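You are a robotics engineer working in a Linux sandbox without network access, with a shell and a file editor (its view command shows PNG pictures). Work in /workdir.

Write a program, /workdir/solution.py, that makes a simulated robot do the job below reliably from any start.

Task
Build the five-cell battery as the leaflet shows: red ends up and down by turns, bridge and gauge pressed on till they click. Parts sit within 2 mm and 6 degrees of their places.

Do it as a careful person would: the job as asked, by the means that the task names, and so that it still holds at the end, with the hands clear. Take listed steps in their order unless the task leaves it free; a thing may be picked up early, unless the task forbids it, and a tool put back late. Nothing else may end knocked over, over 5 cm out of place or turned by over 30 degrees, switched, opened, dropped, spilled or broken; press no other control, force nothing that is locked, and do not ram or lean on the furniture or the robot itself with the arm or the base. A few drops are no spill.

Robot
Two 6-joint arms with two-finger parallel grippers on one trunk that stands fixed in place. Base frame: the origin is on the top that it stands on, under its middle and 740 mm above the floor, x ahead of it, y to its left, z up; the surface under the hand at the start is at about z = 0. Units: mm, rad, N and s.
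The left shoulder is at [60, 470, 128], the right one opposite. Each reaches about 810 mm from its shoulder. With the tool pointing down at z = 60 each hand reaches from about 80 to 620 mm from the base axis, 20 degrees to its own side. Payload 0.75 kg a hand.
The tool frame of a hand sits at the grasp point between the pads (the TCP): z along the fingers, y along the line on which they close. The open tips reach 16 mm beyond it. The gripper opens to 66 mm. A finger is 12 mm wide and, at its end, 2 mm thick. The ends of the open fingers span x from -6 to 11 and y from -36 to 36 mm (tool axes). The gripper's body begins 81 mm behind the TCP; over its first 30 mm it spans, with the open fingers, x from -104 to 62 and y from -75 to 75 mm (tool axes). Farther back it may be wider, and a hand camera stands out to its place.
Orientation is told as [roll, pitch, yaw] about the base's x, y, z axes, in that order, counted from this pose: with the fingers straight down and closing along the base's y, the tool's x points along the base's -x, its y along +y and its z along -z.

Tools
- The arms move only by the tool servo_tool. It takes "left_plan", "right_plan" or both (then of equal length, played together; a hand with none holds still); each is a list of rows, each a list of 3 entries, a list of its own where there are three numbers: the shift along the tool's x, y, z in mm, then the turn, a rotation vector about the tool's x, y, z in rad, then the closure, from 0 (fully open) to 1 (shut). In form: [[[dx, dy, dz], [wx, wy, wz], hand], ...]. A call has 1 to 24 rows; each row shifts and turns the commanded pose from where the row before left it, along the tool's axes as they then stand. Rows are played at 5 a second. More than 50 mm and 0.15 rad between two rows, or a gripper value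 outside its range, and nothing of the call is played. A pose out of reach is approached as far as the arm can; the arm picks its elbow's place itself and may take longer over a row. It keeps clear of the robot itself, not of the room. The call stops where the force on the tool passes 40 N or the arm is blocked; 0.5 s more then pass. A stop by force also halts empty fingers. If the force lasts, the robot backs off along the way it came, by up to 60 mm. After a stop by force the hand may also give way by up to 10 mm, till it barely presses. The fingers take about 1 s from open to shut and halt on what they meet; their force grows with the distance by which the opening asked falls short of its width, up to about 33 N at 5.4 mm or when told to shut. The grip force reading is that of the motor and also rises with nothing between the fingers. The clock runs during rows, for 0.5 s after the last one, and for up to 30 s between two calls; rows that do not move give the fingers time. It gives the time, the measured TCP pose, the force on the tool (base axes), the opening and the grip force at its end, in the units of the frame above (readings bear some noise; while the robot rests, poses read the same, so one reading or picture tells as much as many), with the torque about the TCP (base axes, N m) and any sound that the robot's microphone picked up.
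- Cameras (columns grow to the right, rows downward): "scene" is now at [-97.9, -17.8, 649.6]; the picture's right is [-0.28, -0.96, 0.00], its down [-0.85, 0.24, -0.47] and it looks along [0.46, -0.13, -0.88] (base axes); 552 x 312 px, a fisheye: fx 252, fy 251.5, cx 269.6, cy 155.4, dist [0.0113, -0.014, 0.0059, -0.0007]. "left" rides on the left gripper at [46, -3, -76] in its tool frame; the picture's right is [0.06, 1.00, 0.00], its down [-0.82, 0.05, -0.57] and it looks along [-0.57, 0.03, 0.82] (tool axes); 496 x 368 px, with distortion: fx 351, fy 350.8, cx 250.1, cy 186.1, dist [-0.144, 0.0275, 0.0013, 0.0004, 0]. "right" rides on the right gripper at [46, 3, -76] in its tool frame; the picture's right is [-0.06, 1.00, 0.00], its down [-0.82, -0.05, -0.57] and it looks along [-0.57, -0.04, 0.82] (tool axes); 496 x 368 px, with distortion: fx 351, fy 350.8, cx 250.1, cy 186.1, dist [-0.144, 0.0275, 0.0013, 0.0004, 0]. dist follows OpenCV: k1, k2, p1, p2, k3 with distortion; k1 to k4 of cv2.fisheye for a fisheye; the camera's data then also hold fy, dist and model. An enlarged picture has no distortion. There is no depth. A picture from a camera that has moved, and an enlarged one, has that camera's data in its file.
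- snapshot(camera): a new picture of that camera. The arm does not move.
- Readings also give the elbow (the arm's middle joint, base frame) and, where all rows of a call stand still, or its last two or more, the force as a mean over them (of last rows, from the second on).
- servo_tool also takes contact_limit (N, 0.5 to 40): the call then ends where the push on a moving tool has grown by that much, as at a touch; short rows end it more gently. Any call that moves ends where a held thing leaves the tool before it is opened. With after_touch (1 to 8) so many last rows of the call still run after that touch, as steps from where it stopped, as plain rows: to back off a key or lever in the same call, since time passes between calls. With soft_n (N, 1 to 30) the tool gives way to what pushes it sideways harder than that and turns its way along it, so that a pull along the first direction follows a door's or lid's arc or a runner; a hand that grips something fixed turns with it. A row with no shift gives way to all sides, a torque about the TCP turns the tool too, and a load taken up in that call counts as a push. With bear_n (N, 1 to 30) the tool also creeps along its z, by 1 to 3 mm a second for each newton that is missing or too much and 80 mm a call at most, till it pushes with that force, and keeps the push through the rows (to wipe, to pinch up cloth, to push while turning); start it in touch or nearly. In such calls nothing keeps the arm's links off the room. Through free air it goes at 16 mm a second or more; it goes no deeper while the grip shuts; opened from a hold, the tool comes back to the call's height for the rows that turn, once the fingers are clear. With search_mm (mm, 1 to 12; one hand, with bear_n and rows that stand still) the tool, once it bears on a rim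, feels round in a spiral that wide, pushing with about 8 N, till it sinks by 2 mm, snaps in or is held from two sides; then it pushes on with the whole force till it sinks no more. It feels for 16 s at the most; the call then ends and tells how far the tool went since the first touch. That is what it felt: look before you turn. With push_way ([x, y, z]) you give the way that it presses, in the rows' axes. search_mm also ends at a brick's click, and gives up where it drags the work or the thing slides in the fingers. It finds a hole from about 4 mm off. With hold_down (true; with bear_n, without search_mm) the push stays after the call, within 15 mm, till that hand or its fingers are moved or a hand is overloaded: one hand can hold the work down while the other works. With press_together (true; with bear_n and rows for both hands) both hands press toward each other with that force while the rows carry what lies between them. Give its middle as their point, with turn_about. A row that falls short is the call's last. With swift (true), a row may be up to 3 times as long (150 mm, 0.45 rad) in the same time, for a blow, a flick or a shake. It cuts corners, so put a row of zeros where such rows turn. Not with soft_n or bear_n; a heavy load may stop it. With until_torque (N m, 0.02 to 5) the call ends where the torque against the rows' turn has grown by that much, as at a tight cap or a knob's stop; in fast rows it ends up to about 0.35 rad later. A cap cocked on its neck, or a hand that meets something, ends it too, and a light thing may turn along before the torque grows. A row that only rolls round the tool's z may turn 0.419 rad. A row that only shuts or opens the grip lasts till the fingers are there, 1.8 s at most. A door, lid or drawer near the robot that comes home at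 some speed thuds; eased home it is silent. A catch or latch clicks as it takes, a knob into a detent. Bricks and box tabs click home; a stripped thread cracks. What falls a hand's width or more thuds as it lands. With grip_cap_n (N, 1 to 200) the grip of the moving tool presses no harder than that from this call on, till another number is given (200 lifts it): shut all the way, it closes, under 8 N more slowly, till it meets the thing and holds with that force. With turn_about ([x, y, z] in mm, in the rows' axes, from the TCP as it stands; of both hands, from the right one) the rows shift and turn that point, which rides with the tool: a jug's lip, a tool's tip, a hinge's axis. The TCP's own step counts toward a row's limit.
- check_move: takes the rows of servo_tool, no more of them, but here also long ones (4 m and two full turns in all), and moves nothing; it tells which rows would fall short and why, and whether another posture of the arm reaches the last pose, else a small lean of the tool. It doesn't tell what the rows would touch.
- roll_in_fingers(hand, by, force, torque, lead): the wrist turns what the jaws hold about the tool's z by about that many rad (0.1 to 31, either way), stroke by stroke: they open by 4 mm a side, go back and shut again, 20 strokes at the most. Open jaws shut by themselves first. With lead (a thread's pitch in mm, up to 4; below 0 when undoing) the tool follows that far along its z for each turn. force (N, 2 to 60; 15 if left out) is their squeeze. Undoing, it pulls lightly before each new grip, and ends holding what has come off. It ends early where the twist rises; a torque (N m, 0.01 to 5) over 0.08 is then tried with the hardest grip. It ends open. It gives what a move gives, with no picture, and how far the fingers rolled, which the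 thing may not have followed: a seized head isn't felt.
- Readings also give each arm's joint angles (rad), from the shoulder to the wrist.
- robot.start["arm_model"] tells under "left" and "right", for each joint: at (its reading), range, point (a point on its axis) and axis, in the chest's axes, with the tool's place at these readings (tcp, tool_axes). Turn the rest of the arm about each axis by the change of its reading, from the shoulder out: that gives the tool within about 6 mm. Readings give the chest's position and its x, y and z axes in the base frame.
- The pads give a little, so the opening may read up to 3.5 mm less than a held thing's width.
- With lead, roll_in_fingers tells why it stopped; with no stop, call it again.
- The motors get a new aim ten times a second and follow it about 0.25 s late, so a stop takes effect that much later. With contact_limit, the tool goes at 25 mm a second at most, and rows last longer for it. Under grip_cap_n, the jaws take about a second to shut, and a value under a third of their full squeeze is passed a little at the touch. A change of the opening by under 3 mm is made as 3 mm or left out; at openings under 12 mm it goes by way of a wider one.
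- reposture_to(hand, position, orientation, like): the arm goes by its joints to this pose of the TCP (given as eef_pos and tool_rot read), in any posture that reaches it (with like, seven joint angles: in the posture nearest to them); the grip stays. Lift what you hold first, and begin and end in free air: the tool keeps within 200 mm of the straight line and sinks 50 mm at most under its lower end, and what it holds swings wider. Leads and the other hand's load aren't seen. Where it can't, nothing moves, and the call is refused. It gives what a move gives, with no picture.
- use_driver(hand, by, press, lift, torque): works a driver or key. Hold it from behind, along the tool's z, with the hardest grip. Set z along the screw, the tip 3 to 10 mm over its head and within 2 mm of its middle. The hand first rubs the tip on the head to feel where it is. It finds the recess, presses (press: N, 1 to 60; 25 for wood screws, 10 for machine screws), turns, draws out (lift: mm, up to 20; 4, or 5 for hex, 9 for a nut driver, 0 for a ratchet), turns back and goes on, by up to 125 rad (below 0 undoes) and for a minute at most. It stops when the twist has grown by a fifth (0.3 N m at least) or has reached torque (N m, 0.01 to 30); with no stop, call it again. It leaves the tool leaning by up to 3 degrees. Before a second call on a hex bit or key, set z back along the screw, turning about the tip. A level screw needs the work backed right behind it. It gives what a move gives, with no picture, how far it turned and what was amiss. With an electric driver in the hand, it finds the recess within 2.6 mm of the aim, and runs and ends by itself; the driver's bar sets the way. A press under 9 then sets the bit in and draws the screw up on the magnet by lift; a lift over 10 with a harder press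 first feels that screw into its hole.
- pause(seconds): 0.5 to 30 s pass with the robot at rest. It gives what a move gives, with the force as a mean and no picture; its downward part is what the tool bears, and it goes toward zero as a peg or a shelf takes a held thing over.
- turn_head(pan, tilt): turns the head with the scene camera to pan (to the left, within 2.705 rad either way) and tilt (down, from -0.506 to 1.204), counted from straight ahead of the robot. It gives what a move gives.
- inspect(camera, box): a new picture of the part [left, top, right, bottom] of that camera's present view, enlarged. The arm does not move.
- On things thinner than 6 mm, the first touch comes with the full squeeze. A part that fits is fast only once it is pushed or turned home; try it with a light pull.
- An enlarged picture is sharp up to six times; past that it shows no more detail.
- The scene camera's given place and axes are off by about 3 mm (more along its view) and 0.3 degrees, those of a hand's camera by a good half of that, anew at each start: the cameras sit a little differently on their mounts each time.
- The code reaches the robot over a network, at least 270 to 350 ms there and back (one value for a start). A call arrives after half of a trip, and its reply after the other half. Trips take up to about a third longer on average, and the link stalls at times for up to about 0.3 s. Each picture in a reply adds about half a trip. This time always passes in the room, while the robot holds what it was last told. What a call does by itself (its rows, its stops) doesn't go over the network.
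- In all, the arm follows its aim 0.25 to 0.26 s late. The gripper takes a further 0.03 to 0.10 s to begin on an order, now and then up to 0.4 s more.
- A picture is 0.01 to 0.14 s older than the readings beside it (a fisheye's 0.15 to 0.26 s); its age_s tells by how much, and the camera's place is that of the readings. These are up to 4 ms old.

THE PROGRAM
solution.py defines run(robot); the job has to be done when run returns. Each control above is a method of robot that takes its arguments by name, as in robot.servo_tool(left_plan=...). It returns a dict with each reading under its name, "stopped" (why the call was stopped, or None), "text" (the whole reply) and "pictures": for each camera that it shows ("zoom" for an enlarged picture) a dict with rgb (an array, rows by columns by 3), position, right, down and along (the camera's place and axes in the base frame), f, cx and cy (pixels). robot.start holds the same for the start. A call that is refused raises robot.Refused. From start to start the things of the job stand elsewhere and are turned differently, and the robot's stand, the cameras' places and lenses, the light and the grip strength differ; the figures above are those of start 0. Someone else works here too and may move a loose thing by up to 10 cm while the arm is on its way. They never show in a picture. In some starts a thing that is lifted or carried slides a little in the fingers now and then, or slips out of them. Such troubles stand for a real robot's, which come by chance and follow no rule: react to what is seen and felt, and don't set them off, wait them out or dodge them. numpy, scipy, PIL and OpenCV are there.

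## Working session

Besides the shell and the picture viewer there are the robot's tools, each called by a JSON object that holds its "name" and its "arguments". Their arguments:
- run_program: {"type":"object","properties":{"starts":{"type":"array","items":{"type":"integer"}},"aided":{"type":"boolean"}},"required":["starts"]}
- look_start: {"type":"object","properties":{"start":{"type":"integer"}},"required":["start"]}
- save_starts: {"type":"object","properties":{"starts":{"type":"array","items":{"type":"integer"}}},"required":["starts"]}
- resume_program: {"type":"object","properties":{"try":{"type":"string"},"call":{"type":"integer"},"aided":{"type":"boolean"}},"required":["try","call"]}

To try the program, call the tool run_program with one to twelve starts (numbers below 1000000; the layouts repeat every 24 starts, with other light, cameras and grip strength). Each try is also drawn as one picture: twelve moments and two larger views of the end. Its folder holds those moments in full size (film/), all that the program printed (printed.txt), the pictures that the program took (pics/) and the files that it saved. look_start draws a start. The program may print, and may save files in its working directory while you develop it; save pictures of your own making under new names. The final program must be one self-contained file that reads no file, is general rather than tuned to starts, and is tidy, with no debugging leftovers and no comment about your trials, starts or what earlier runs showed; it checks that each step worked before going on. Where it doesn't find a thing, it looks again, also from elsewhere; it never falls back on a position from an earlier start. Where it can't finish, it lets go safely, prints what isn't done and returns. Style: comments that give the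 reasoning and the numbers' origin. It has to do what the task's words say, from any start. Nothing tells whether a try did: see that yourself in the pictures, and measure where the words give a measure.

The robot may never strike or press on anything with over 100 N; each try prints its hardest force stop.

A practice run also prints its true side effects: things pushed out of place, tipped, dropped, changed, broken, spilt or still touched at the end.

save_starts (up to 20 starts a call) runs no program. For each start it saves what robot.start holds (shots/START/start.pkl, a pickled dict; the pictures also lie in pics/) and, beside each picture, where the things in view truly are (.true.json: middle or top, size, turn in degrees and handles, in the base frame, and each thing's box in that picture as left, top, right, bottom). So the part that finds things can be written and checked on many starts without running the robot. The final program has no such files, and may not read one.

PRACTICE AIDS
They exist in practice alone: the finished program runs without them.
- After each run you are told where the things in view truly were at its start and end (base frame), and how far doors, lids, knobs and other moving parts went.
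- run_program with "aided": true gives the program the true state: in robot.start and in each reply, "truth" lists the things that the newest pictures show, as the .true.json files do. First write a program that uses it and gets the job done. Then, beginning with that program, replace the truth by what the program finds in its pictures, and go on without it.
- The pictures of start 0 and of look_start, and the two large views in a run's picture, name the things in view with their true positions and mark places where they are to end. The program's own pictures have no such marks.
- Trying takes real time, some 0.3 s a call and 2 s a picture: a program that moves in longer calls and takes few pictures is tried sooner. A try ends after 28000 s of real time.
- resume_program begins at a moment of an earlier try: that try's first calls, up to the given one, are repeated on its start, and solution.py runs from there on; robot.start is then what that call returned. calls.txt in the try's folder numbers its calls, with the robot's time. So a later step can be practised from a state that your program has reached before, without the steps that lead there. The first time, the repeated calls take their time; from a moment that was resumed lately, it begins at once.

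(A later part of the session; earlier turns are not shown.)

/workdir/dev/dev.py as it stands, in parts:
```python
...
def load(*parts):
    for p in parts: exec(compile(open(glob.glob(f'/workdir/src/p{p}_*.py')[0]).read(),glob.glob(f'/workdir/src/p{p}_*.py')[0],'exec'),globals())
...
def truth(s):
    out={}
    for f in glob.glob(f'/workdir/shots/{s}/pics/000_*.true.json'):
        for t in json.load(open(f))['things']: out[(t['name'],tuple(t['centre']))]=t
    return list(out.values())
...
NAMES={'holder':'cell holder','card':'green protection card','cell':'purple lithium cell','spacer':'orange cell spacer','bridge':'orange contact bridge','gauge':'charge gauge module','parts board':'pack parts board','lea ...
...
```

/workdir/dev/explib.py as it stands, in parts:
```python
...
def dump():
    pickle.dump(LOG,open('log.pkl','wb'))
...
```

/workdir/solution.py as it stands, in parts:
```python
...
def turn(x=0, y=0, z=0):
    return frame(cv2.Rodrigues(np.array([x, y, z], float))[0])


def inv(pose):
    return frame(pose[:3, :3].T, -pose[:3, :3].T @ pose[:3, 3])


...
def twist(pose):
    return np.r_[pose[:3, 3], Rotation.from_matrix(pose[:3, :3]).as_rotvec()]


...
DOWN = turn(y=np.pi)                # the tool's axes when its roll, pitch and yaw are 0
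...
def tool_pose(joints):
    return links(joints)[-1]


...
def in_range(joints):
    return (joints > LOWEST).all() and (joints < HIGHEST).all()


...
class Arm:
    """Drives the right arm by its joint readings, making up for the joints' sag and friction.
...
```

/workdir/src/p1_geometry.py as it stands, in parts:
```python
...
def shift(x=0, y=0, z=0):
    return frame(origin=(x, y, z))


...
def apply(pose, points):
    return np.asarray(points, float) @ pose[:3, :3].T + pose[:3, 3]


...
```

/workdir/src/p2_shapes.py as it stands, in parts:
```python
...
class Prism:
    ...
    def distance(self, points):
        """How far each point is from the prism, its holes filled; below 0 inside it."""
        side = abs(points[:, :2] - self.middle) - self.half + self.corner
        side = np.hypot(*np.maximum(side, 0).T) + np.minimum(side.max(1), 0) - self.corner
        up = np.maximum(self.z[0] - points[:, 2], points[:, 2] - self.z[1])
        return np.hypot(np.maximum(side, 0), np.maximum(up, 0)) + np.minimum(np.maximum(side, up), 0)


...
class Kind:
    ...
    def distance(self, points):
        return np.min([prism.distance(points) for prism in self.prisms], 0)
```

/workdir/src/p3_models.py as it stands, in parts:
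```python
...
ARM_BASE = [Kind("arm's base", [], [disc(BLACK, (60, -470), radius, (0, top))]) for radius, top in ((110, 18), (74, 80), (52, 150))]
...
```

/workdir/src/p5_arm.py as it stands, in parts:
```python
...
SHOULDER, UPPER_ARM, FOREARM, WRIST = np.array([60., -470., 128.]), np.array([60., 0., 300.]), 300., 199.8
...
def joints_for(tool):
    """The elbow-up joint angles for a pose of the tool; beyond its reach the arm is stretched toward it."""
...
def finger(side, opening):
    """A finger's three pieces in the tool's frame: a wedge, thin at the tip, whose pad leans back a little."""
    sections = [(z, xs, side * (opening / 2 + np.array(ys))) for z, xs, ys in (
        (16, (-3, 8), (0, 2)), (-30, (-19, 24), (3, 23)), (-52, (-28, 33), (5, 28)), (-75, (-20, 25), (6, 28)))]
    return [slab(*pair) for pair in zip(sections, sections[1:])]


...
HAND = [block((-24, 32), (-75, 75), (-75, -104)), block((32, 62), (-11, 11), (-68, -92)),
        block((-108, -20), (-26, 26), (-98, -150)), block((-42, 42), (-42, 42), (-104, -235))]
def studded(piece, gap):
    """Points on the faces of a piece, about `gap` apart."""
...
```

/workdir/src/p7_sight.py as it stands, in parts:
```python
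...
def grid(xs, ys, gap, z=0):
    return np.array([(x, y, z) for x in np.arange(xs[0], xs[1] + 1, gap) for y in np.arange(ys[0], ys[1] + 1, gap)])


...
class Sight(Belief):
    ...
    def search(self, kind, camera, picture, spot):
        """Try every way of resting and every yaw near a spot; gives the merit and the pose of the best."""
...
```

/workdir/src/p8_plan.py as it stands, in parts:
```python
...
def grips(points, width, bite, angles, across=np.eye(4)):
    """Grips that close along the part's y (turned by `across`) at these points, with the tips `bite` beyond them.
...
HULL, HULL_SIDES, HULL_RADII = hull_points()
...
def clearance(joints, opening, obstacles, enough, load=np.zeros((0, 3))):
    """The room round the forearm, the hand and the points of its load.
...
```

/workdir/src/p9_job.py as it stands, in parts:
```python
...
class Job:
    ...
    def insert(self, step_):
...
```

```bash
cd /workdir/dev; cat > reach2.py <<'EOF'
from dev import *
import re
R=pickle.load(open('/workdir/runs/017_start9/reach.pkl','rb'))
B=[];ok=[];bad=[]
for T,t in R:
    if 'every' in t: ok.append(T)
    else:
        s=float(re.search(r'short by ([\d.]+)',t).group(1)); bad.append(T)
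        if s<115: B.append(shift(z=s)@T)
print(len(B))
names=['finger','rail','cam','bracket','wrist']
P=[np.vstack([studded(p,8) for s in (1,-1) for p in finger(s,40)])]+[studded(p,8) for p in HAND]
def feats(T):
    return [[k.distance(apply(T,p)).min() for k in ARM_BASE] for p in P]
F=np.array([feats(T) for T in B])
for T,f in list(zip(B,F))[:60]:
    q=joints_for(T); w=apply(T,(0,0,-WRIST))-SHOULDER
    print(T[:3,3].round(),np.degrees(q).round(),'|',f.min(1).round(),f.argmin(1),round(np.linalg.norm(w)))
def gap(T): return clearance(joints_for(T),40,[(k,np.eye(4)) for k in ARM_BASE],200)
def gap(T): return np.min(feats(T))
g_ok=np.sort([gap(T) for T in ok]); g_bad=np.sort([gap(T) for T in bad])
print(g_ok[:60].round(),g_bad[-30:].round())
EOF
python reach2.py
```

```text
123
[ 157. -465.  104.] [  8. -27. 145.  -3.  88.  -6.] | [ 15.  59.  46. 109.  83.] [1 2 2 2 2] 241
[ 141. -341.   72.] [ 92. -11. 145. -26.  78. 149.] | [ 41.  44. 100.  87.  79.] [0 2 1 2 2] 239
[ 191. -401.   96.] [ 52. -10. 138. -18.  88. -23.] | [ 48.  71.  92. 138. 105.] [1 2 2 2 2] 274
[ 186. -534.  102.] [ -27.  -39.  148.    0.   71. -111.] | [35. 30. 97. 74. 68.] [2 2 2 2 2] 224
[ 181. -503.   60.] [-15. -38. 156.   0.  62. -13.] | [27. 39. 11. 91. 32.] [0 2 2 2 2] 182
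[ 242. -418.   51.] [ 50. -27. 160. -44.  51. -69.] | [ 44.  28. 110.  37.  44.] [1 1 1 1 2] 166
[ 220. -486.   76.] [ 22. -37. 155. -25.  61. -86.] | [ 38.  16. 100.  53.  39.] [1 2 2 2 2] 188
[ 185. -536.  103.] [ -28.  -39.  148.    0.   71. -105.] | [37. 30. 93. 77. 71.] [2 2 2 2 2] 225
[ 175. -563.  103.] [-39. -37. 147.  -0.  71. 114.] | [ 41.  33. 105.  76.  71.] [2 2 2 2 2] 229
[ 220. -461.   59.] [   3.  -29.  151.    0.   57. -130.] | [ 41.  41. 112.  45.  51.] [0 2 1 2 2] 207
[ 141. -366.  100.] [ 52. -41. 150.  -0.  72. 129.] | [25. 28. 96. 54. 58.] [2 2 2 2 2] 216
[ 145. -362.  102.] [   3.  -26.  151.   31.   84. -139.] | [33. 14. 73. 71. 58.] [1 2 1 2 2] 211
[ 179. -533.  103.] [-28. -41. 149.  -0.  72. 125.] | [27. 30. 98. 60. 62.] [2 2 2 2 2] 220
[ 147. -352.  102.] [ 69. -39. 149. -12.  70.  91.] | [39. 23. 77. 88. 65.] [2 2 2 2 2] 220
[ 184. -369.   80.] [ 14. -31. 151.  22.  66.  69.] | [ 45.  29. 100.  80.  66.] [1 2 2 2 2] 211
[ 150. -563.  104.] [-37. -40. 148.  -6.  75. 122.] | [27. 32. 90. 71. 68.] [2 2 2 2 2] 224
[ 165. -337.   55.] [ 52. -26. 150.   0.  56. -83.] | [42. 41. 94. 96. 75.] [0 2 1 2 2] 212
[ 106. -375.  103.] [105. -15. 146. -20.  93. -21.] | [12. 35. 61. 90. 73.] [1 2 2 2 2] 236
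[ 198. -518.  103.] [-19. -38. 147.   0.  71. -94.] | [46. 34. 92. 85. 77.] [2 2 2 2 2] 228
[ 148. -365.   99.] [  50.  -40.  149.    0.   71. -134.] | [ 32.  33. 104.  51.  59.] [2 2 2 2 2] 219
[ 214. -281.   60.] [ 37. -27. 158.  41.  26. 115.] | [101.  97. 162.  25.  64.] [0 1 1 1 2] 175
[ 216. -446.   68.] [   9.  -31.  151.    0.   60. -107.] | [ 41.  27. 103.  74.  61.] [1 2 1 2 2] 211
[ 189. -479.  103.] [  -4.  -42.  149.    0.   73. -136.] | [26. 34. 98. 53. 60.] [2 2 2 2 2] 218
[ 219. -474.   59.] [ -1. -30. 152.  -0.  58.  44.] | [ 38.  37.  60. 107.  49.] [0 2 2 2 2] 206
[ 194. -455.  101.] [  6. -41. 149.   0.  72. -43.] | [27. 31. 41. 97. 60.] [2 2 2 2 2] 219
[ 160. -378.  100.] [ 42. -40. 149.   0.  71. -66.] | [28. 25. 64. 87. 63.] [2 2 2 2 2] 220
[ 199. -444.   42.] [ 11. -31. 156.   0.  54. -14.] | [ 22.  49.  27. 103.  44.] [0 1 2 1 2] 182
[ 184. -458.  100.] [  6. -44. 150.  -0.  73. 127.] | [17. 26. 88. 53. 56.] [2 2 2 2 2] 212
[ 196. -462.   99.] [ 10. -34. 146.  -5.  75. -31.] | [ 37.  43.  49. 109.  70.] [2 2 2 2 2] 233
[ 167. -366.   83.] [ 54. -41. 153.  -8.  62.  54.] | [35. 21. 43. 91. 39.] [2 2 2 2 2] 198
[  91. -336.   98.] [ 77. -40. 149.   0.  71. -84.] | [37. 25. 77. 79. 68.] [2 2 2 2 2] 219
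[ 103. -348.  106.] [ 71. -43. 149.  -0.  74. 122.] | [23. 31. 91. 62. 63.] [2 2 2 2 2] 219
[ 144. -339.   73.] [ 57. -32. 150.  -0.  62.  50.] | [ 41.  29.  63. 102.  53.] [1 2 2 2 2] 213
[ 139. -392.  105.] [ 45. -47. 151.  -0.  76. 108.] | [ 8. 30. 68. 60. 60.] [2 2 2 2 2] 209
[ 189. -570.   64.] [-12. -11. 143. -22.  74. -31.] | [ 43.  54.  95. 121.  87.] [0 2 2 1 2] 249
[ 168. -436.   99.] [ 64. -15. 147. -24.  91. -24.] | [16. 25. 62. 85. 66.] [1 2 2 2 2] 228
[ 159. -601.   87.] [ -8.  -4. 144. -36.  86. -27.] | [ 53.  47. 105.  95.  90.] [1 2 2 0 2] 243
[ 213. -395.   59.] [ 31. -27. 150.  -5.  56.  84.] | [44. 38. 91. 97. 72.] [0 2 1 2 2] 212
[ 159. -334.   54.] [ 54. -26. 151.   0.  55. -87.] | [41. 41. 94. 93. 75.] [0 2 1 2 2] 210
[ 168. -592.   62.] [-17.  -8. 144. -26.  75. 150.] | [ 41.  55. 105.  93.  87.] [0 2 0 2 2] 245
[  92. -352.  106.] [ 39. -30. 147.  21.  85.  40.] | [25. 29. 68. 80. 70.] [2 2 2 2 2] 226
[ 199. -549.   62.] [ -30.  -30.  151.    0.   58. -138.] | [ 44.  48. 116.  30.  51.] [0 2 1 2 2] 208
[ 209. -475.   72.] [ -2. -34. 151.   0.  62. -48.] | [36. 25. 55. 97. 46.] [1 2 2 2 2] 208
[ 121. -584.   78.] [ -62.  -40.  153.    0.   67. -154.] | [ 33.  40. 103.  26.  40.] [1 2 2 2 2] 198
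[ 133. -365.  101.] [ 55. -43. 150.  -0.  73.  49.] | [18. 26. 40. 88. 57.] [2 2 2 2 2] 215
[ 182. -624.   64.] [ -3.  -9. 154. -52.  69. -35.] | [ 53.  27. 110.  49.  58.] [1 1 1 0 1] 192
[ 180. -610.   51.] [-22. -20. 152. -30.  57. -61.] | [ 52.  39. 110.  88.  78.] [0 1 1 1 1] 206
[ 202. -422.   53.] [ 19. -31. 154.  -0.  57.  41.] | [27. 32. 49. 99. 39.] [0 2 1 2 2] 195
[ 205. -461.   66.] [  4. -33. 152.  -0.  61. -30.] | [ 36.  42.  38. 103.  43.] [1 2 2 2 2] 202
[ 210. -523.   83.] [-19. -33. 148.  -0.  64.  76.] | [49. 29. 92. 94. 71.] [1 2 2 2 2] 222
[ 159. -405.  100.] [ 30. -35. 147.   2.  79.   9.] | [ 31.  55.  33. 110.  73.] [1 2 2 2 2] 229
[ 125. -317.   80.] [116.  -9. 150. -40.  80. -32.] | [44. 35. 99. 74. 73.] [1 1 2 0 1] 216
[ 212. -407.   67.] [ 55. -15. 147. -28.  72. -40.] | [ 47.  40. 101. 103.  79.] [0 2 2 1 2] 229
[ 183. -515.  103.] [-20. -42. 149.   0.  73. -42.] | [24. 31. 39. 95. 60.] [2 2 2 2 2] 218
[ 187. -471.  104.] [ -0. -43. 149.  -0.  73.  29.] | [28. 39. 29. 99. 61.] [2 2 2 2 2] 217
[ 163. -386.  100.] [ 39. -41. 149.   0.  72. -90.] | [33. 26. 76. 75. 67.] [2 2 2 2 2] 218
[ 210. -565.   46.] [-32. -23. 150.  -0.  53. 119.] | [ 47.  50. 118.  78.  70.] [0 1 1 2 2] 213
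[ 205. -522.   71.] [-20. -32. 151.  -0.  62.  37.] | [ 42.  40.  50. 107.  50.] [1 2 2 2 2] 210
[ 167. -434.  104.] [ -11.  -17.  143.   16.   91. -159.] | [19. 51. 99. 85. 85.] [1 2 1 2 2] 249
[ 213. -511.   78.] [-49. -38. 157.  30.  63.  79.] | [34.  8. 93. 47. 32.] [1 2 2 2 2] 179
[ 3.  5.  6.  6.  8.  8.  9. 10. 10. 12. 13. 14. 15. 15. 16. 17. 19. 19. 20. 21. 21. 21. 22. 22. 22. 23. 23. 23. 24. 24. 24. 24. 25. 25. 25. 26. 27. 27. 27. 28. 28. 28. 29. 30.
 31. 31. 31. 32. 32. 32. 33. 33. 33. 34. 34. 35. 35. 35. 35. 35.] [20. 21. 21. 22. 23. 23. 23. 24. 24. 24. 24. 25. 25. 26. 27. 28. 28. 29. 29. 30. 30. 31. 31. 32. 33. 36. 37. 38. 41. 43.]
```

```bash
cd /workdir/dev; cat > reach3.py <<'EOF'
from dev import *
import re
from scipy.optimize import least_squares
R=pickle.load(open('/workdir/runs/017_start9/reach.pkl','rb'))
B=[];ok=[];bad=[]
for T,t in R:
    if 'every' in t: ok.append(T)
    else:
        s=float(re.search(r'short by ([\d.]+)',t).group(1)); bad.append(T); B.append(shift(z=s)@T)
def pts(op): return np.vstack([studded(p,10) for s in (1,-1) for p in finger(s,op)]+[studded(p,10) for p in HAND])
ok=[T for T in ok if np.hypot(*(T[:2,3]-SHOULDER[:2]))<260]
for op in (40,66):
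    P=pts(op)
    def rz(L): 
        W=np.array([apply(T,P) for T in L]); return np.hypot(W[...,0]-60,W[...,1]+470),W[...,2]
    b=rz(B); o=rz(ok); ba=rz(bad)
    def gap(x,d):
        r,z=d; return np.min([np.hypot(np.maximum(r-x[2*k],0),np.maximum(z-x[2*k+1],0)).min(1) for k in range(len(x)//2)],0)-x[-1]
    for x0 in ([125,20,80,90,70,160,20],[125,20,70,160,20],[140,30,100,100,80,170,5]):
        s=least_squares(lambda x:np.r_[gap(x,b),np.minimum(gap(x,o),0)],x0,loss='soft_l1',f_scale=2)
        g=gap(s.x,b); print(op,s.x.round(1),round(s.cost),np.percentile(g,[0,5,25,50,75,95,100]).round(1),np.sort(gap(s.x,o))[:12].round())
import matplotlib; matplotlib.use('Agg'); import matplotlib.pyplot as plt
plt.figure(figsize=(12,9)); plt.plot(o[0].ravel(),o[1].ravel(),',',color='g'); plt.plot(b[0].ravel(),b[1].ravel(),',',color='r'); plt.xlim(0,220); plt.ylim(0,260); plt.grid(); plt.savefig('/workdir/tmp/a.png')
EOF
python reach3.py; python - <<'EOF'
import sys; sys.path.insert(0,'/workdir/dev')
from dev import *
for s in range(24):
    out=[]
    for t in truth(s):
        if t['name'] in NAMES.values():
            r=np.hypot(t['centre'][0]-60,t['centre'][1]+470)
            if r<235 or 'holder' in t['name']: out.append(f"{t['name'][:14]} {r:.0f}")
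    print(s,out)
EOF
```

```text
40 [125.7  20.6 133.6  93.3  96.2 177.7  -0. ] 0 [0. 0. 0. 0. 0. 0. 0.] [0. 0. 0. 0. 0. 0. 0. 0. 0. 0. 0. 0.]
40 [126.3  22.8 131.7 182.2  -0. ] 0 [0. 0. 0. 0. 0. 0. 0.] [0. 0. 0. 0. 0. 0. 0. 0. 0. 0. 0. 0.]
40 [162.   38.1 121.7 148.1  89.3 177.1   0. ] 0 [-0. -0. -0. -0. -0. -0. -0.] [-0. -0. -0. -0. -0. -0. -0. -0. -0. -0. -0. -0.]
66 [172.5  51.9 111.4 106.5 119.1 172.4   0. ] 0 [-0. -0. -0. -0. -0. -0. -0.] [-0. -0. -0. -0. -0. -0. -0. -0. -0. -0. -0. -0.]
66 [137.6  52.  115.7 179.4   0. ] 0 [-0. -0. -0. -0. -0. -0. -0.] [-0. -0. -0. -0. -0. -0. -0. -0. -0. -0. -0. -0.]
66 [142.3  38.7 110.9 120.3  81.  173.6  -0. ] 0 [0. 0. 0. 0. 0. 0. 0.] [0. 0. 0. 0. 0. 0. 0. 0. 0. 0. 0. 0.]
0 ['cell holder 389', 'green protecti 171', 'orange cell sp 233', 'charge gauge m 153']
1 ['cell holder 403', 'green protecti 195', 'charge gauge m 157']
2 ['cell holder 379', 'green protecti 202', 'charge gauge m 137']
3 ['cell holder 378', 'green protecti 202', 'charge gauge m 164']
4 ['cell holder 404', 'green protecti 202', 'charge gauge m 151']
5 ['cell holder 425', 'green protecti 202', 'charge gauge m 136']
6 ['cell holder 298', 'green protecti 190', 'orange cell sp 234', 'charge gauge m 167']
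7 ['cell holder 366', 'green protecti 203', 'charge gauge m 149']
8 ['cell holder 344', 'green protecti 163', 'orange cell sp 220', 'charge gauge m 168', 'pack parts boa 225']
9 ['cell holder 357', 'green protecti 202', 'charge gauge m 169']
10 ['cell holder 338', 'green protecti 200', 'orange cell sp 235', 'charge gauge m 165']
11 ['cell holder 365', 'green protecti 202', 'charge gauge m 149']
12 ['cell holder 361', 'green protecti 202', 'charge gauge m 161']
13 ['cell holder 357', 'green protecti 196', 'charge gauge m 167']
14 ['cell holder 363', 'green protecti 200', 'charge gauge m 173']
15 ['cell holder 376', 'green protecti 202', 'charge gauge m 179']
16 ['cell holder 375', 'green protecti 195', 'charge gauge m 154']
17 ['cell holder 345', 'green protecti 191', 'charge gauge m 168']
18 ['cell holder 372', 'green protecti 202', 'charge gauge m 187']
19 ['cell holder 394', 'green protecti 193', 'orange cell sp 233', 'charge gauge m 175']
20 ['cell holder 362', 'green protecti 202', 'charge gauge m 195']
21 ['cell holder 383', 'green protecti 196', 'charge gauge m 161']
22 ['cell holder 324', 'green protecti 166', 'charge gauge m 183']
23 ['cell holder 389', 'green protecti 206', 'orange cell sp 235', 'charge gauge m 154']Traceback (most recent call last):
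  File "/workdir/dev/reach3.py", line 22, in <module>
    import matplotlib; matplotlib.use('Agg'); import matplotlib.pyplot as plt
    ^^^^^^^^^^^^^^^^^
ModuleNotFoundError: No module named 'matplotlib'
```

```bash
cd /workdir/dev; cat > reach3.py <<'EOF'
from dev import *
import re
from scipy.optimize import least_squares
R=pickle.load(open('/workdir/runs/017_start9/reach.pkl','rb'))
B=[];ok=[];bad=[]
for T,t in R:
    if 'every' in t: ok.append(T)
    else:
        s=float(re.search(r'short by ([\d.]+)',t).group(1)); bad.append(T); B.append(shift(z=s)@T)
def pts(op): return np.vstack([studded(p,10) for s in (1,-1) for p in finger(s,op)]+[studded(p,10) for p in HAND])
ok=[T for T in ok if np.hypot(*(T[:2,3]-SHOULDER[:2]))<260]
for op in (40,66):
    P=pts(op)
    def rz(L): 
        W=np.array([apply(T,P) for T in L]); return np.hypot(W[...,0]-60,W[...,1]+470),W[...,2]
    b=rz(B); o=rz(ok); ba=rz(bad)
    def sd(a,b): return np.hypot(np.maximum(a,0),np.maximum(b,0))+np.minimum(np.maximum(a,b),0)
    def gap(x,d):
        r,z=d; return np.min([sd(r-x[2*k],z-x[2*k+1]).min(1) for k in range(len(x)//2)],0)-x[-1]
    for x0 in ([125,20,80,90,70,160,20],[125,20,70,160,20],[140,30,100,100,80,170,5]):
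        s=least_squares(lambda x:np.r_[gap(x,b),np.minimum(gap(x,o),0)],x0,loss='soft_l1',f_scale=2)
        g=gap(s.x,b); print(op,s.x.round(1),round(s.cost),np.percentile(g,[0,5,25,50,75,95,100]).round(1),np.sort(gap(s.x,o))[:12].round())
    if op==40:
        im=np.full((780,720,3),255,np.uint8)
        for d,c in ((o,(0,160,0)),(b,(0,0,255))):
            r,z=d[0].ravel(),d[1].ravel(); k=(r<239)&(z<259)&(z>0); im[779-(z[k]*3).astype(int),(r[k]*3).astype(int)]=c
        for v in range(0,260,20): im[779-3*v]=180; im[:,min(3*v,719)]=180
        cv2.imwrite('/workdir/tmp/a.png',im)
EOF
python reach3.py
```

```text
40 [184.1  -3.1 137.6 105.5  59.6 130.9 -19.4] 611 [-11.6  -6.4  -1.8   1.    3.3   6.9   9.7] [-21.  -8.  -7.  -6.  -5.  -5.  -5.  -4.  -4.  -4.  -4.  -3.]
40 [126.5  93.8  70.2 143.5  -7.9] 612 [-11.9  -6.2  -1.5   1.1   3.    6.6   9.3] [-21.  -8.  -8.  -7.  -5.  -5.  -5.  -4.  -4.  -4.  -4.  -3.]
40 [ 209.4   57.2  338.5  306.8  277.2  378.1 -220.5] 609 [-11.4  -6.3  -1.9   1.1   3.4   7.1   9.9] [-21.  -8.  -7.  -6.  -5.  -5.  -5.  -4.  -4.  -4.  -4.  -3.]
66 [  280.8  4134.6  3016.8  2991.4    70.8   204.1 -2905.9] 325 [-8.8 -3.7 -1.4  0.3  2.2  4.2  5.4] [-15.  -6.  -3.  -3.  -3.  -3.  -2.  -2.  -2.  -1.  -1.  -0.]
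66 [193.6 139.9 171.3 181.5 -75.3] 913 [-19.  -13.   -2.6   1.2   4.1   7.6  12.6] [-16. -14. -10.  -5.  -5.  -5.  -5.  -5.  -4.  -4.  -4.  -4.]
66 [176.1  82.8 195.3 169.9 105.5 240.7 -84.4] 325 [-8.8 -3.7 -1.4  0.3  2.2  4.2  5.4] [-15.  -6.  -3.  -3.  -3.  -3.  -2.  -2.  -2.  -1.  -1.  -0.]
```

View /workdir/tmp/a.png

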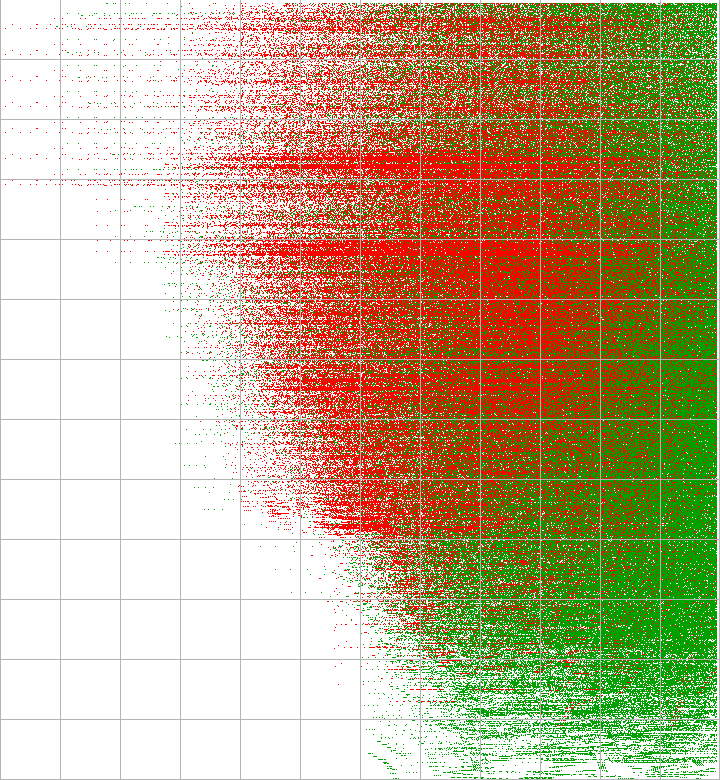

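```bash
cd /workdir; cat > tmp/ex4.py <<'EOF'
def run(robot):
    import pickle
    arm=Arm(robot); rng=np.random.default_rng(2); out=[]
    def probe(az,z,yaw,tilt,closure,tag):
        def at(r): return shift(60,-470,z)@turn(z=az)@shift(x=r)@turn(z=yaw)@turn(y=tilt)@DOWN
        A,T=at(270),at(90); q1=joints_for(shift(z=60)@A)
        if not(in_range(joints_for(A)) and in_range(q1) and in_range(joints_for(at(170)))): return
        poses=[tool_pose(j) for j in np.linspace(arm.joints,q1,9)]+[A,T]
        rows=[]
        for a,b in zip(poses,poses[1:]):
            m=twist(inv(a)@b); rows.append([m[:3].tolist(),m[3:].tolist(),closure])
        try: r=robot.check_move(right_plan=rows); txt=r['text']
        except robot.Refused as e: txt='REFUSED '+str(e)
        out.append((tag,az,z,yaw,tilt,closure,txt))
    for c in (0.,0.5,1.):
        for yaw in (0,1.5): probe(0,25,yaw,0,c,'closure')
    for az in np.radians([-60,-45,-30,-15,0,15,30,45,60]): probe(az,25,0,0,0.5,'az')
    for z in range(10,130,10):
        for yaw in (0,1.5): probe(0,z,yaw,0,0.5,'z')
    for yaw in np.radians(np.arange(-165,180,15)):
        for tilt in np.radians(np.arange(-50,51,10)): probe(0,24,yaw,tilt,0.5,'grid')
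    for k in range(400): probe(rng.uniform(-1,1),rng.uniform(12,90),rng.uniform(-np.pi,np.pi),rng.uniform(-1,1),0.5,'rand')
    pickle.dump(out,open('reach.pkl','wb')); print(out[0])
EOF
cat src/p*.py tmp/ex4.py > solution.py
```

```text
(no output)
```

{"name": "run_program", "arguments": {"starts": [9]}}

```text
start 9: the program ran to its end; ended at 191 s after 603 calls; force stops 0; side effects: none; picture: runs/018_start9/film.png
truly, at the start (base frame, mm): cell holder middle [282.0, -190.0, 39.0], turned -91.0 degrees; green protection card middle [223.0, -351.0, 25.0], turned -88.0 degrees; purple lithium cell middle [258.0, 10.0, 39.0], turned -92.0 degrees; purple lithium cell middle [259.0, 60.0, 39.0], turned -92.0 degrees; purple lithium cell middle [313.0, -17.0, 39.0], turned -92.0 degrees; purple lithium cell middle [315.0, 33.0, 39.0], turned -92.0 degrees; purple lithium cell middle [256.0, -40.0, 39.0], turned -92.0 degrees; orange cell spacer middle [287.0, -389.0, 11.0], turned -88.0 degrees; orange contact bridge middle [350.0, -386.0, 18.0], turned -88.0 degrees; charge gauge module middle [225.0, -508.0, 9.0], turned -167.0 degrees; blue workshop t-shirt middle [328.0, 307.0, 44.0], its own corners (two of the hem, then the upper outer ends) [[422.0, 316.0, 4.0], [318.0, 288.0, 2.0], [409.0, 436.0, 12.0], [397.0, 248.0, 1.0]], the middle of its top edge [218.0, 340.0, 4.0], 12% lying open; lamp test box middle [485.0, 735.0, 48.0], turned -90.0 degrees; yellow test lead middle [305.0, 739.0, 3.0]; pack parts board middle [292.0, -388.0, 10.0], turned -88.0 degrees; battery leaflet middle [545.0, -284.0, 133.0], turned -101.0 degrees; blue test lead middle [230.0, 739.0, 3.0]
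truly, at the end (base frame, mm): cell holder middle [282.0, -190.0, 39.0], turned -91.0 degrees; green protection card middle [223.0, -351.0, 25.0], turned -88.0 degrees; purple lithium cell middle [258.0, 10.0, 39.0], turned -92.0 degrees; purple lithium cell middle [259.0, 60.0, 39.0], turned -92.0 degrees; purple lithium cell middle [313.0, -17.0, 39.0], turned -92.0 degrees; purple lithium cell middle [315.0, 33.0, 39.0], turned -92.0 degrees; purple lithium cell middle [256.0, -40.0, 39.0], turned -92.0 degrees; orange cell spacer middle [287.0, -389.0, 11.0], turned -88.0 degrees; orange contact bridge middle [350.0, -386.0, 18.0], turned -88.0 degrees; charge gauge module middle [225.0, -508.0, 9.0], turned -167.0 degrees; blue workshop t-shirt middle [328.0, 307.0, 44.0], its own corners (two of the hem, then the upper outer ends) [[422.0, 316.0, 4.0], [318.0, 288.0, 2.0], [409.0, 436.0, 12.0], [397.0, 248.0, 1.0]], the middle of its top edge [218.0, 340.0, 4.0], 12% lying open; lamp test box middle [485.0, 735.0, 48.0], turned -90.0 degrees; yellow test lead middle [305.0, 739.0, 3.0]; pack parts board middle [292.0, -388.0, 10.0], turned -88.0 degrees; battery leaflet middle [545.0, -284.0, 133.0], turned -101.0 degrees; blue test lead middle [230.0, 739.0, 3.0]
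('closure', 0, 25, 0, 0, 0.0, "right hand would fall short: row 10 (row 10: the arm would meet the robot's body; short by 46.0 mm and 0.0 rad; no clear posture reaches the last pose from here)")
```

```bash
cd /workdir/dev; cat > reach4.py <<'EOF'
from dev import *
import re
R=pickle.load(open('/workdir/runs/018_start9/reach.pkl','rb'))
def rmin(t):
    m=re.search(r"row 10 \(row 10: the arm would meet the robot's body; short by ([\d.]+)",t)
    return 90+float(m.group(1)) if m else -1
for tag in ('closure','az','z'):
    print(tag,[(round(np.degrees(az)),z,yaw,c,rmin(t)) for g,az,z,yaw,tilt,c,t in R if g==tag])
G={(round(np.degrees(yaw)),round(np.degrees(tilt))):rmin(t) for g,az,z,yaw,tilt,c,t in R if g=='grid'}
print('    ',' '.join(f'{t:4d}' for t in range(-50,51,10)))
for y in range(-165,180,15): print(f'{y:4d}',' '.join(f'{G.get((y,t),0):4.0f}' for t in range(-50,51,10)))
print([t for *_,t in R if rmin(t)<0][:5])
EOF
python reach4.py
```

```text
closure [(0, 25, 0, 0.0, 136.0), (0, 25, 1.5, 0.0, 171.0), (0, 25, 0, 0.5, 136.0), (0, 25, 1.5, 0.5, 171.0), (0, 25, 0, 1.0, 136.0), (0, 25, 1.5, 1.0, 171.0)]
az [(-60, 25, 0, 0.5, 138.0), (-45, 25, 0, 0.5, 137.0), (-30, 25, 0, 0.5, 135.0), (-15, 25, 0, 0.5, 138.0), (0, 25, 0, 0.5, 136.0), (15, 25, 0, 0.5, 136.0), (30, 25, 0, 0.5, 133.0), (45, 25, 0, 0.5, 134.0), (60, 25, 0, 0.5, 136.0)]
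z [(0, 10, 0, 0.5, 162.0), (0, 10, 1.5, 0.5, 182.0), (0, 20, 0, 0.5, 136.0), (0, 20, 1.5, 0.5, 171.0), (0, 30, 0, 0.5, 136.0), (0, 30, 1.5, 0.5, 171.0), (0, 40, 0, 0.5, 133.0), (0, 40, 1.5, 0.5, 170.0), (0, 50, 0, 0.5, 126.0), (0, 50, 1.5, 0.5, 166.0), (0, 60, 0, 0.5, 125.0), (0, 60, 1.5, 0.5, 161.0), (0, 70, 0, 0.5, 123.0), (0, 70, 1.5, 0.5, 157.0), (0, 80, 0, 0.5, 122.0), (0, 80, 1.5, 0.5, 152.0), (0, 90, 0, 0.5, 121.0), (0, 90, 1.5, 0.5, 146.0), (0, 100, 0, 0.5, 119.0), (0, 100, 1.5, 0.5, 143.0), (0, 110, 0, 0.5, -1), (0, 110, 1.5, 0.5, 101.0), (0, 120, 0, 0.5, -1), (0, 120, 1.5, 0.5, 97.0)]
      -50  -40  -30  -20  -10    0   10   20   30   40   50
-165    0    0    0    0    0  151  183  245    0    0    0
-150    0    0  135  142  152  160  169  231  247    0    0
-135  141  142  148  155  162  168  174  198  200  215  223
-120  150  154  158  163  167  170  174  180  198  214  219
-105  159  161  163  164  167  173  175  178  195  198  197
 -90  180  177  178  167  168  170  170  170  182  181  181
 -75  195  195  194  177  174  170  167  167  167  164  161
 -60  214  207  196  179  174  172  169  166  162  157  152
 -45  220  209  198  181  176  172  165  157  150  145  145
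 -30    0    0  193  184  170  163  153  145  139  137  136
 -15    0    0    0  193  162  148  139  129  128  128  126
   0    0    0    0  194  170  136  126  119  118  116  116
  15    0    0    0  194  172  146  136  128  126  125  125
  30    0    0  197  190  169  160  152  143  136  134  134
  45  220  208  196  180  176  170  163  156  149  143  144
  60  216  209  198  181  174  172  167  163  161  155  150
  75  198  197  195  180  177  173  168  166  166  163  160
  90  181  181  181  170  170  170  168  168  178  177  177
 105  162  163  166  167  167  170  174  177  194  195  195
 120  152  156  159  164  168  171  173  179  197  210  216
 135  143  145  151  156  164  170  177  194  201  212  220
 150    0    0  136  143  153  162  170  227  245    0    0
 165    0    0    0    0    0  153  186  242    0    0    0
['every row is in reach', 'every row is in reach']
```

```bash
cd /workdir/dev; cat > reach5.py <<'EOF'
from dev import *
import re
from scipy.optimize import least_squares
B=[];tags=[];ok=[]
for T,t in pickle.load(open('/workdir/runs/017_start9/reach.pkl','rb')):
    if 'every' in t: ok.append(T)
    else: B.append(shift(z=float(re.search(r'short by ([\d.]+)',t).group(1)))@T); tags.append(('v',T[:3,3].round()))
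for g,az,z,yaw,tilt,c,t in pickle.load(open('/workdir/runs/018_start9/reach.pkl','rb')):
    m=re.search(r"row 10 \(row 10: the arm would meet the robot's body; short by ([\d.]+)",t)
    if m and 'row 9' not in t:
        B.append(shift(60,-470,z)@turn(z=az)@shift(x=90+float(m.group(1)))@turn(z=yaw)@turn(y=tilt)@DOWN); tags.append((g,round(z),round(np.degrees(yaw)),round(np.degrees(tilt)),90+float(m.group(1))))
ok=[T for T in ok if np.hypot(*(T[:2,3]-SHOULDER[:2]))<260]
P=HULL+66*HULL_SIDES
def rz(L): 
    W=np.array([apply(T,P) for T in L]); return np.hypot(W[...,0]-60,W[...,1]+470),W[...,2]
b=rz(B); o=rz(ok)
def sd(a,b): return np.hypot(np.maximum(a,0),np.maximum(b,0))+np.minimum(np.maximum(a,b),0)
def gap(x,d):
    r,z=d; return np.min([sd(r-x[2*k],z-x[2*k+1]).min(1) for k in range(len(x)//2)],0)-x[-1]
for x0 in ([100,80,8],[100,80,52,150,8]):
    s=least_squares(lambda x:np.r_[gap(x,b),np.minimum(gap(x,o),0),0.1*(x[-1]-10)],x0,loss='cauchy',f_scale=2)
    g=gap(s.x,b); print(s.x.round(1),round(s.cost),np.percentile(g,[0,1,5,25,50,75,95,99,100]).round(1),np.sort(gap(s.x,o))[:12].round())
for k in np.argsort(-g)[:30]: print(tags[k],g[k].round(),np.degrees(joints_for(B[k])).round(), round(b[1][k].min()))
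EOF
python reach5.py; python - <<'EOF'
import sys; sys.path.insert(0,'/workdir/dev')
from dev import *
for s in range(24):
    P=pickle.load(open(f'/workdir/tmp/surv{s}.pkl','rb'))[7]; d=P[:2,3]-SHOULDER[:2]; az=np.arctan2(d[1],d[0]); Q=turn(z=-az)@P
    print(s,'r',round(np.hypot(*d)),'az',round(np.degrees(az)),'z',P[2,3].round(),'long axis vs radial',round(np.degrees(np.arctan(Q[1,0]/Q[0,0]))),'up',Q[:3,2].round(2),'x up',Q[2,0].round(2))
EOF
```

```text
[116.9  91.2  -6.1] 1666 [-13.9 -12.   -7.2  -2.7  -0.    2.5   5.6   9.   35.6] [-14.  -5.  -3.  -3.  -3.  -2.  -2.  -1.  -1.  -1.  -0.  -0.]
[124.3  98.6  65.4 143.1 -13.6] 1605 [-13.8 -11.9  -7.2  -2.7  -0.1   2.5   5.2   6.9   8.9] [-14.  -5.  -3.  -3.  -3.  -2.  -2.  -1.  -1.  -1.  -0.  -0.]
('rand', 84, -10, 22, 135.0) 9.0 [-25. -19. 142.   3.  79.   6.] 68
('rand', 47, -17, 52, 142.0) 8.0 [-22.  11. 132.   6.  88.   5.] 23
('rand', 49, -106, 56, 201.0) 8.0 [-62.   3. 148.  49.  73.  26.] 15
('rand', 86, 32, 51, 150.0) 8.0 [-32.   4. 131. -12.  95. -11.] 64
('rand', 24, -164, 14, 205.0) 8.0 [-52. -21. 156.   9.  32. 152.] 8
('rand', 62, -41, 36, 152.0) 7.0 [-53.  -5. 139.  14.  80.  17.] 47
('rand', 48, -13, 33, 137.0) 7.0 [-22.  -4. 141.   4.  77.   5.] 33
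('rand', 42, -116, -18, 173.0) 7.0 [-23. -14. 146. -15.  61. 141.] 24
('rand', 77, -41, 54, 153.0) 7.0 [ 24.   7. 131.  16.  94.  13.] 47
('rand', 55, -137, -26, 152.0) 7.0 [-29. -11. 143. -12.  72. 159.] 37
('rand', 84, -41, 26, 152.0) 7.0 [-35. -15. 140.  12.  80.  22.] 68
('rand', 23, 70, -46, 205.0) 7.0 [ -48.    1.  151.   51.   60. -150.] 7
('rand', 33, 115, -31, 167.0) 6.0 [ -46.   -5.  144.   21.   66. -152.] 15
('rand', 84, -6, 18, 129.0) 6.0 [ 46. -24. 145.   1.  78.   4.] 68
('grid', 24, 135, -30, 151.0) 6.0 [ -18.   -3.  144.   14.   67. -162.] 6
('rand', 46, -1, 23, 126.0) 6.0 [ 57. -15. 147.   0.  70.   0.] 30
('rand', 49, 132, -54, 152.0) 6.0 [  12.   10.  134.   19.   87. -167.] 33
('rand', 21, 113, 21, 204.0) 6.0 [-17. -13. 152. -31.  45. -69.] 5
('rand', 56, -123, -32, 159.0) 6.0 [-20.  -8. 142. -18.  74. 155.] 38
('v', array([  92., -352.,   91.])) 6.0 [ 39. -30. 147.  21.  85.  40.] 91
('grid', 24, -90, 30, 182.0) 6.0 [-29.  -7. 149.  31.  58.  40.] 9
('rand', 67, -25, 22, 141.0) 6.0 [ 47. -16. 143.   6.  75.  13.] 51
('v', array([ 210., -565.,   38.])) 6.0 [-32. -23. 150.  -0.  53. 119.] 30
('rand', 49, 112, -45, 162.0) 6.0 [  11.    1.  141.   25.   78. -158.] 32
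('rand', 52, -45, 56, 153.0) 6.0 [ 16.  12. 133.  18.  89.  12.] 18
('grid', 24, -105, 40, 198.0) 6.0 [-37.  -3. 150.  44.  59.  35.] 10
('rand', 54, -137, -22, 153.0) 6.0 [-32. -14. 144. -11.  70. 157.] 37
('rand', 47, -10, 46, 135.0) 6.0 [ 47.   6. 135.   3.  85.   3.] 33
('grid', 24, -90, -50, 180.0) 6.0 [ 40.   7. 145. -38.  70. 158.] 8
('grid', 24, 90, -50, 181.0) 6.0 [ -40.    7.  145.   38.   70. -158.] 8
0 r 152 az -7 z 13.0 long axis vs radial 2 up [-0.19 -0.05  0.98] x up -0.19
1 r 159 az 18 z 13.0 long axis vs radial -23 up [-0.28  0.05  0.96] x up -0.28
2 r 133 az -9 z 10.0 long axis vs radial -90 up [-1.   -0.   -0.01] x up -0.04
3 r 170 az -11 z 15.0 long axis vs radial 51 up [-0.    0.02  1.  ] x up -0.01
4 r 158 az -5 z 15.0 long axis vs radial 14 up [-0.36 -0.02  0.93] x up 0.35
5 r 137 az 3 z 9.0 long axis vs radial 81 up [-0.99  0.16 -0.  ] x up -0.01
6 r 169 az 13 z 15.0 long axis vs radial 69 up [ 0.03 -0.02  1.  ] x up 0.01
7 r 146 az -15 z 10.0 long axis vs radial -65 up [-0.06 -0.    1.  ] x up -0.02
8 r 166 az -18 z 15.0 long axis vs radial -73 up [-0.01 -0.    1.  ] x up -0.0
9 r 168 az -18 z 10.0 long axis vs radial 32 up [ 0.53 -0.85  0.06] x up 0.01
10 r 169 az 3 z 15.0 long axis vs radial 82 up [0.   0.01 1.  ] x up -0.01
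11 r 142 az -13 z 16.0 long axis vs radial -44 up [-0.02 -0.49  0.87] x up 0.35
12 r 154 az -17 z 10.0 long axis vs radial -19 up [-0.32 -0.95  0.01] x up -0.03
13 r 162 az 1 z 15.0 long axis vs radial 65 up [ 0.03 -0.03  1.  ] x up 0.01
14 r 179 az -3 z 15.0 long axis vs radial -26 up [-0.01  0.01  1.  ] x up -0.01
15 r 180 az 20 z 15.0 long axis vs radial -21 up [0. 0. 1.] x up 0.0
16 r 160 az 6 z 15.0 long axis vs radial 52 up [-0.01  0.02  1.  ] x up -0.01
17 r 166 az -17 z 10.0 long axis vs radial 9 up [ 0.16 -0.99  0.03] x up -0.03
18 r 191 az -11 z 13.0 long axis vs radial -30 up [ 0.08 -0.24  0.97] x up 0.19
19 r 172 az -6 z 16.0 long axis vs radial 33 up [-0.04  0.02  1.  ] x up 0.02
20 r 196 az -10 z 17.0 long axis vs radial -50 up [ 0.23 -0.21  0.95] x up 0.31
21 r 164 az 4 z 15.0 long axis vs radial -30 up [-0.    0.01  1.  ] x up -0.01
22 r 187 az -9 z 15.0 long axis vs radial -87 up [ 0.04 -0.    1.  ] x up 0.01
23 r 156 az -4 z 15.0 long axis vs radial 70 up [0.   0.02 1.  ] x up -0.02
```

```bash
cd /workdir/dev; cat > reach6.py <<'EOF'
exec(open('reach5.py').read().split("P=HULL")[0])
# their hand may be a few boxes/spheres: fit the finger as a scaled wedge
def sd(a,b): return np.hypot(np.maximum(a,0),np.maximum(b,0))+np.minimum(np.maximum(a,b),0)
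Bm=np.array(B); Om=np.array(ok)
def gap(x,L):
    C=x[2:].reshape(-1,4); C=np.vstack([C,C*(1,-1,1,1)])
    W=np.einsum('nij,kj->nki',L[:,:3,:3],C[:,:3])+L[:,None,:3,3]
    return (sd(np.hypot(W[...,0]-60,W[...,1]+470)-x[0],W[...,2]-x[1])-C[:,3]).min(1)
rng=np.random.default_rng(0)
for init in ([(2,35,8,8),(2,40,-12,14),(2,45,-35,20),(2,45,-60,25),(2,50,-90,25),(50,0,-80,15),(-80,0,-120,25)],
             [(2,35,10,5),(2,38,-8,10),(10,45,-30,12),(-8,45,-30,12),(15,50,-55,12),(-12,50,-55,12),(2,55,-90,25),(50,0,-80,15),(-80,0,-120,25),(0,0,-130,40)]):
    x0=np.r_[100,80,np.ravel(init)]
    s=least_squares(lambda x:np.r_[gap(x,Bm),np.minimum(gap(x,Om),0),0.03*(x-x0)],x0,loss='soft_l1',f_scale=1.5)
    g=gap(s.x,Bm); print(s.x[:2].round(1),s.x[2:].reshape(-1,4).round().tolist(),round(s.cost),np.percentile(g,[0,1,5,25,50,75,95,99,100]).round(1),np.sort(gap(s.x,Om))[:8].round())
for n in range(24):
    P=pickle.load(open(f'/workdir/tmp/surv{n}.pkl','rb'))[6]
    c=[t for t in truth(n) if 'protection' in t['name']][0]['centre']; P[:3,3]=c
    out=[max(gap(s.x,np.array([P@g.pose for g in grips([(x,0,z) for x in xs],1.6,4,angs)]))) for xs,z,angs in (((0,),14.5,(0,)),((0,),14.5,(-20,20)),((0,),14.5,(-35,35)),((-20,20),17,(0,)),((-20,20),17,(-30,30)))]
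    print(n,np.round(out))
EOF
python reach6.py
```

```text
[111.7  89.2] [[2.0, 33.0, 0.0, 12.0], [22.0, 54.0, -19.0, -1.0], [-19.0, 55.0, -17.0, -2.0], [-4.0, 31.0, -54.0, 32.0], [-0.0, 61.0, -89.0, 19.0], [45.0, 13.0, -85.0, 10.0], [-81.0, 2.0, -114.0, 29.0]] 2255 [-13.7  -9.6  -5.6  -2.3  -0.    2.2   7.1  10.2  25.8] [-11.  -7.  -5.  -5.  -3.  -2.  -2.  -2.]
[113.3  86.1] [[1.0, 34.0, 11.0, 5.0], [2.0, 32.0, -6.0, 13.0], [12.0, 45.0, -21.0, 8.0], [-11.0, 46.0, -26.0, 10.0], [19.0, 46.0, -47.0, 12.0], [-17.0, 43.0, -51.0, 16.0], [-1.0, 59.0, -88.0, 20.0], [50.0, 12.0, -79.0, 6.0], [-81.0, -0.0, -111.0, 30.0], [0.0, 0.0, -130.0, 40.0]] 2114 [-13.2  -9.6  -5.9  -2.1   0.    2.2   6.3   9.   31.8] [-9. -7. -6. -3. -2. -2. -1. -1.]
0 [ 3.  4.  6.  6. 10.]
1 [25. 35. 39. 34. 49.]
2 [33. 45. 51. 45. 63.]
3 [32. 45. 51. 44. 63.]
4 [32. 45. 51. 44. 63.]
5 [34. 47. 52. 46. 64.]
6 [20. 32. 38. 32. 49.]
7 [34. 47. 53. 47. 65.]
8 [-5. -1.  2.  2. 10.]
9 [35. 48. 54. 48. 67.]
10 [32. 47. 53. 46. 66.]
11 [33. 46. 52. 45. 63.]
12 [32. 44. 51. 44. 63.]
13 [26. 39. 45. 39. 58.]
14 [32. 45. 51. 44. 63.]
15 [33. 46. 52. 45. 63.]
16 [25. 37. 43. 37. 54.]
17 [23. 33. 39. 34. 50.]
18 [33. 45. 52. 45. 63.]
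19 [24. 37. 44. 37. 56.]
20 [32. 45. 51. 44. 63.]
21 [28. 41. 47. 41. 60.]
22 [-2.  0.  3.  2.  9.]
23 [41. 57. 64. 56. 79.]
```

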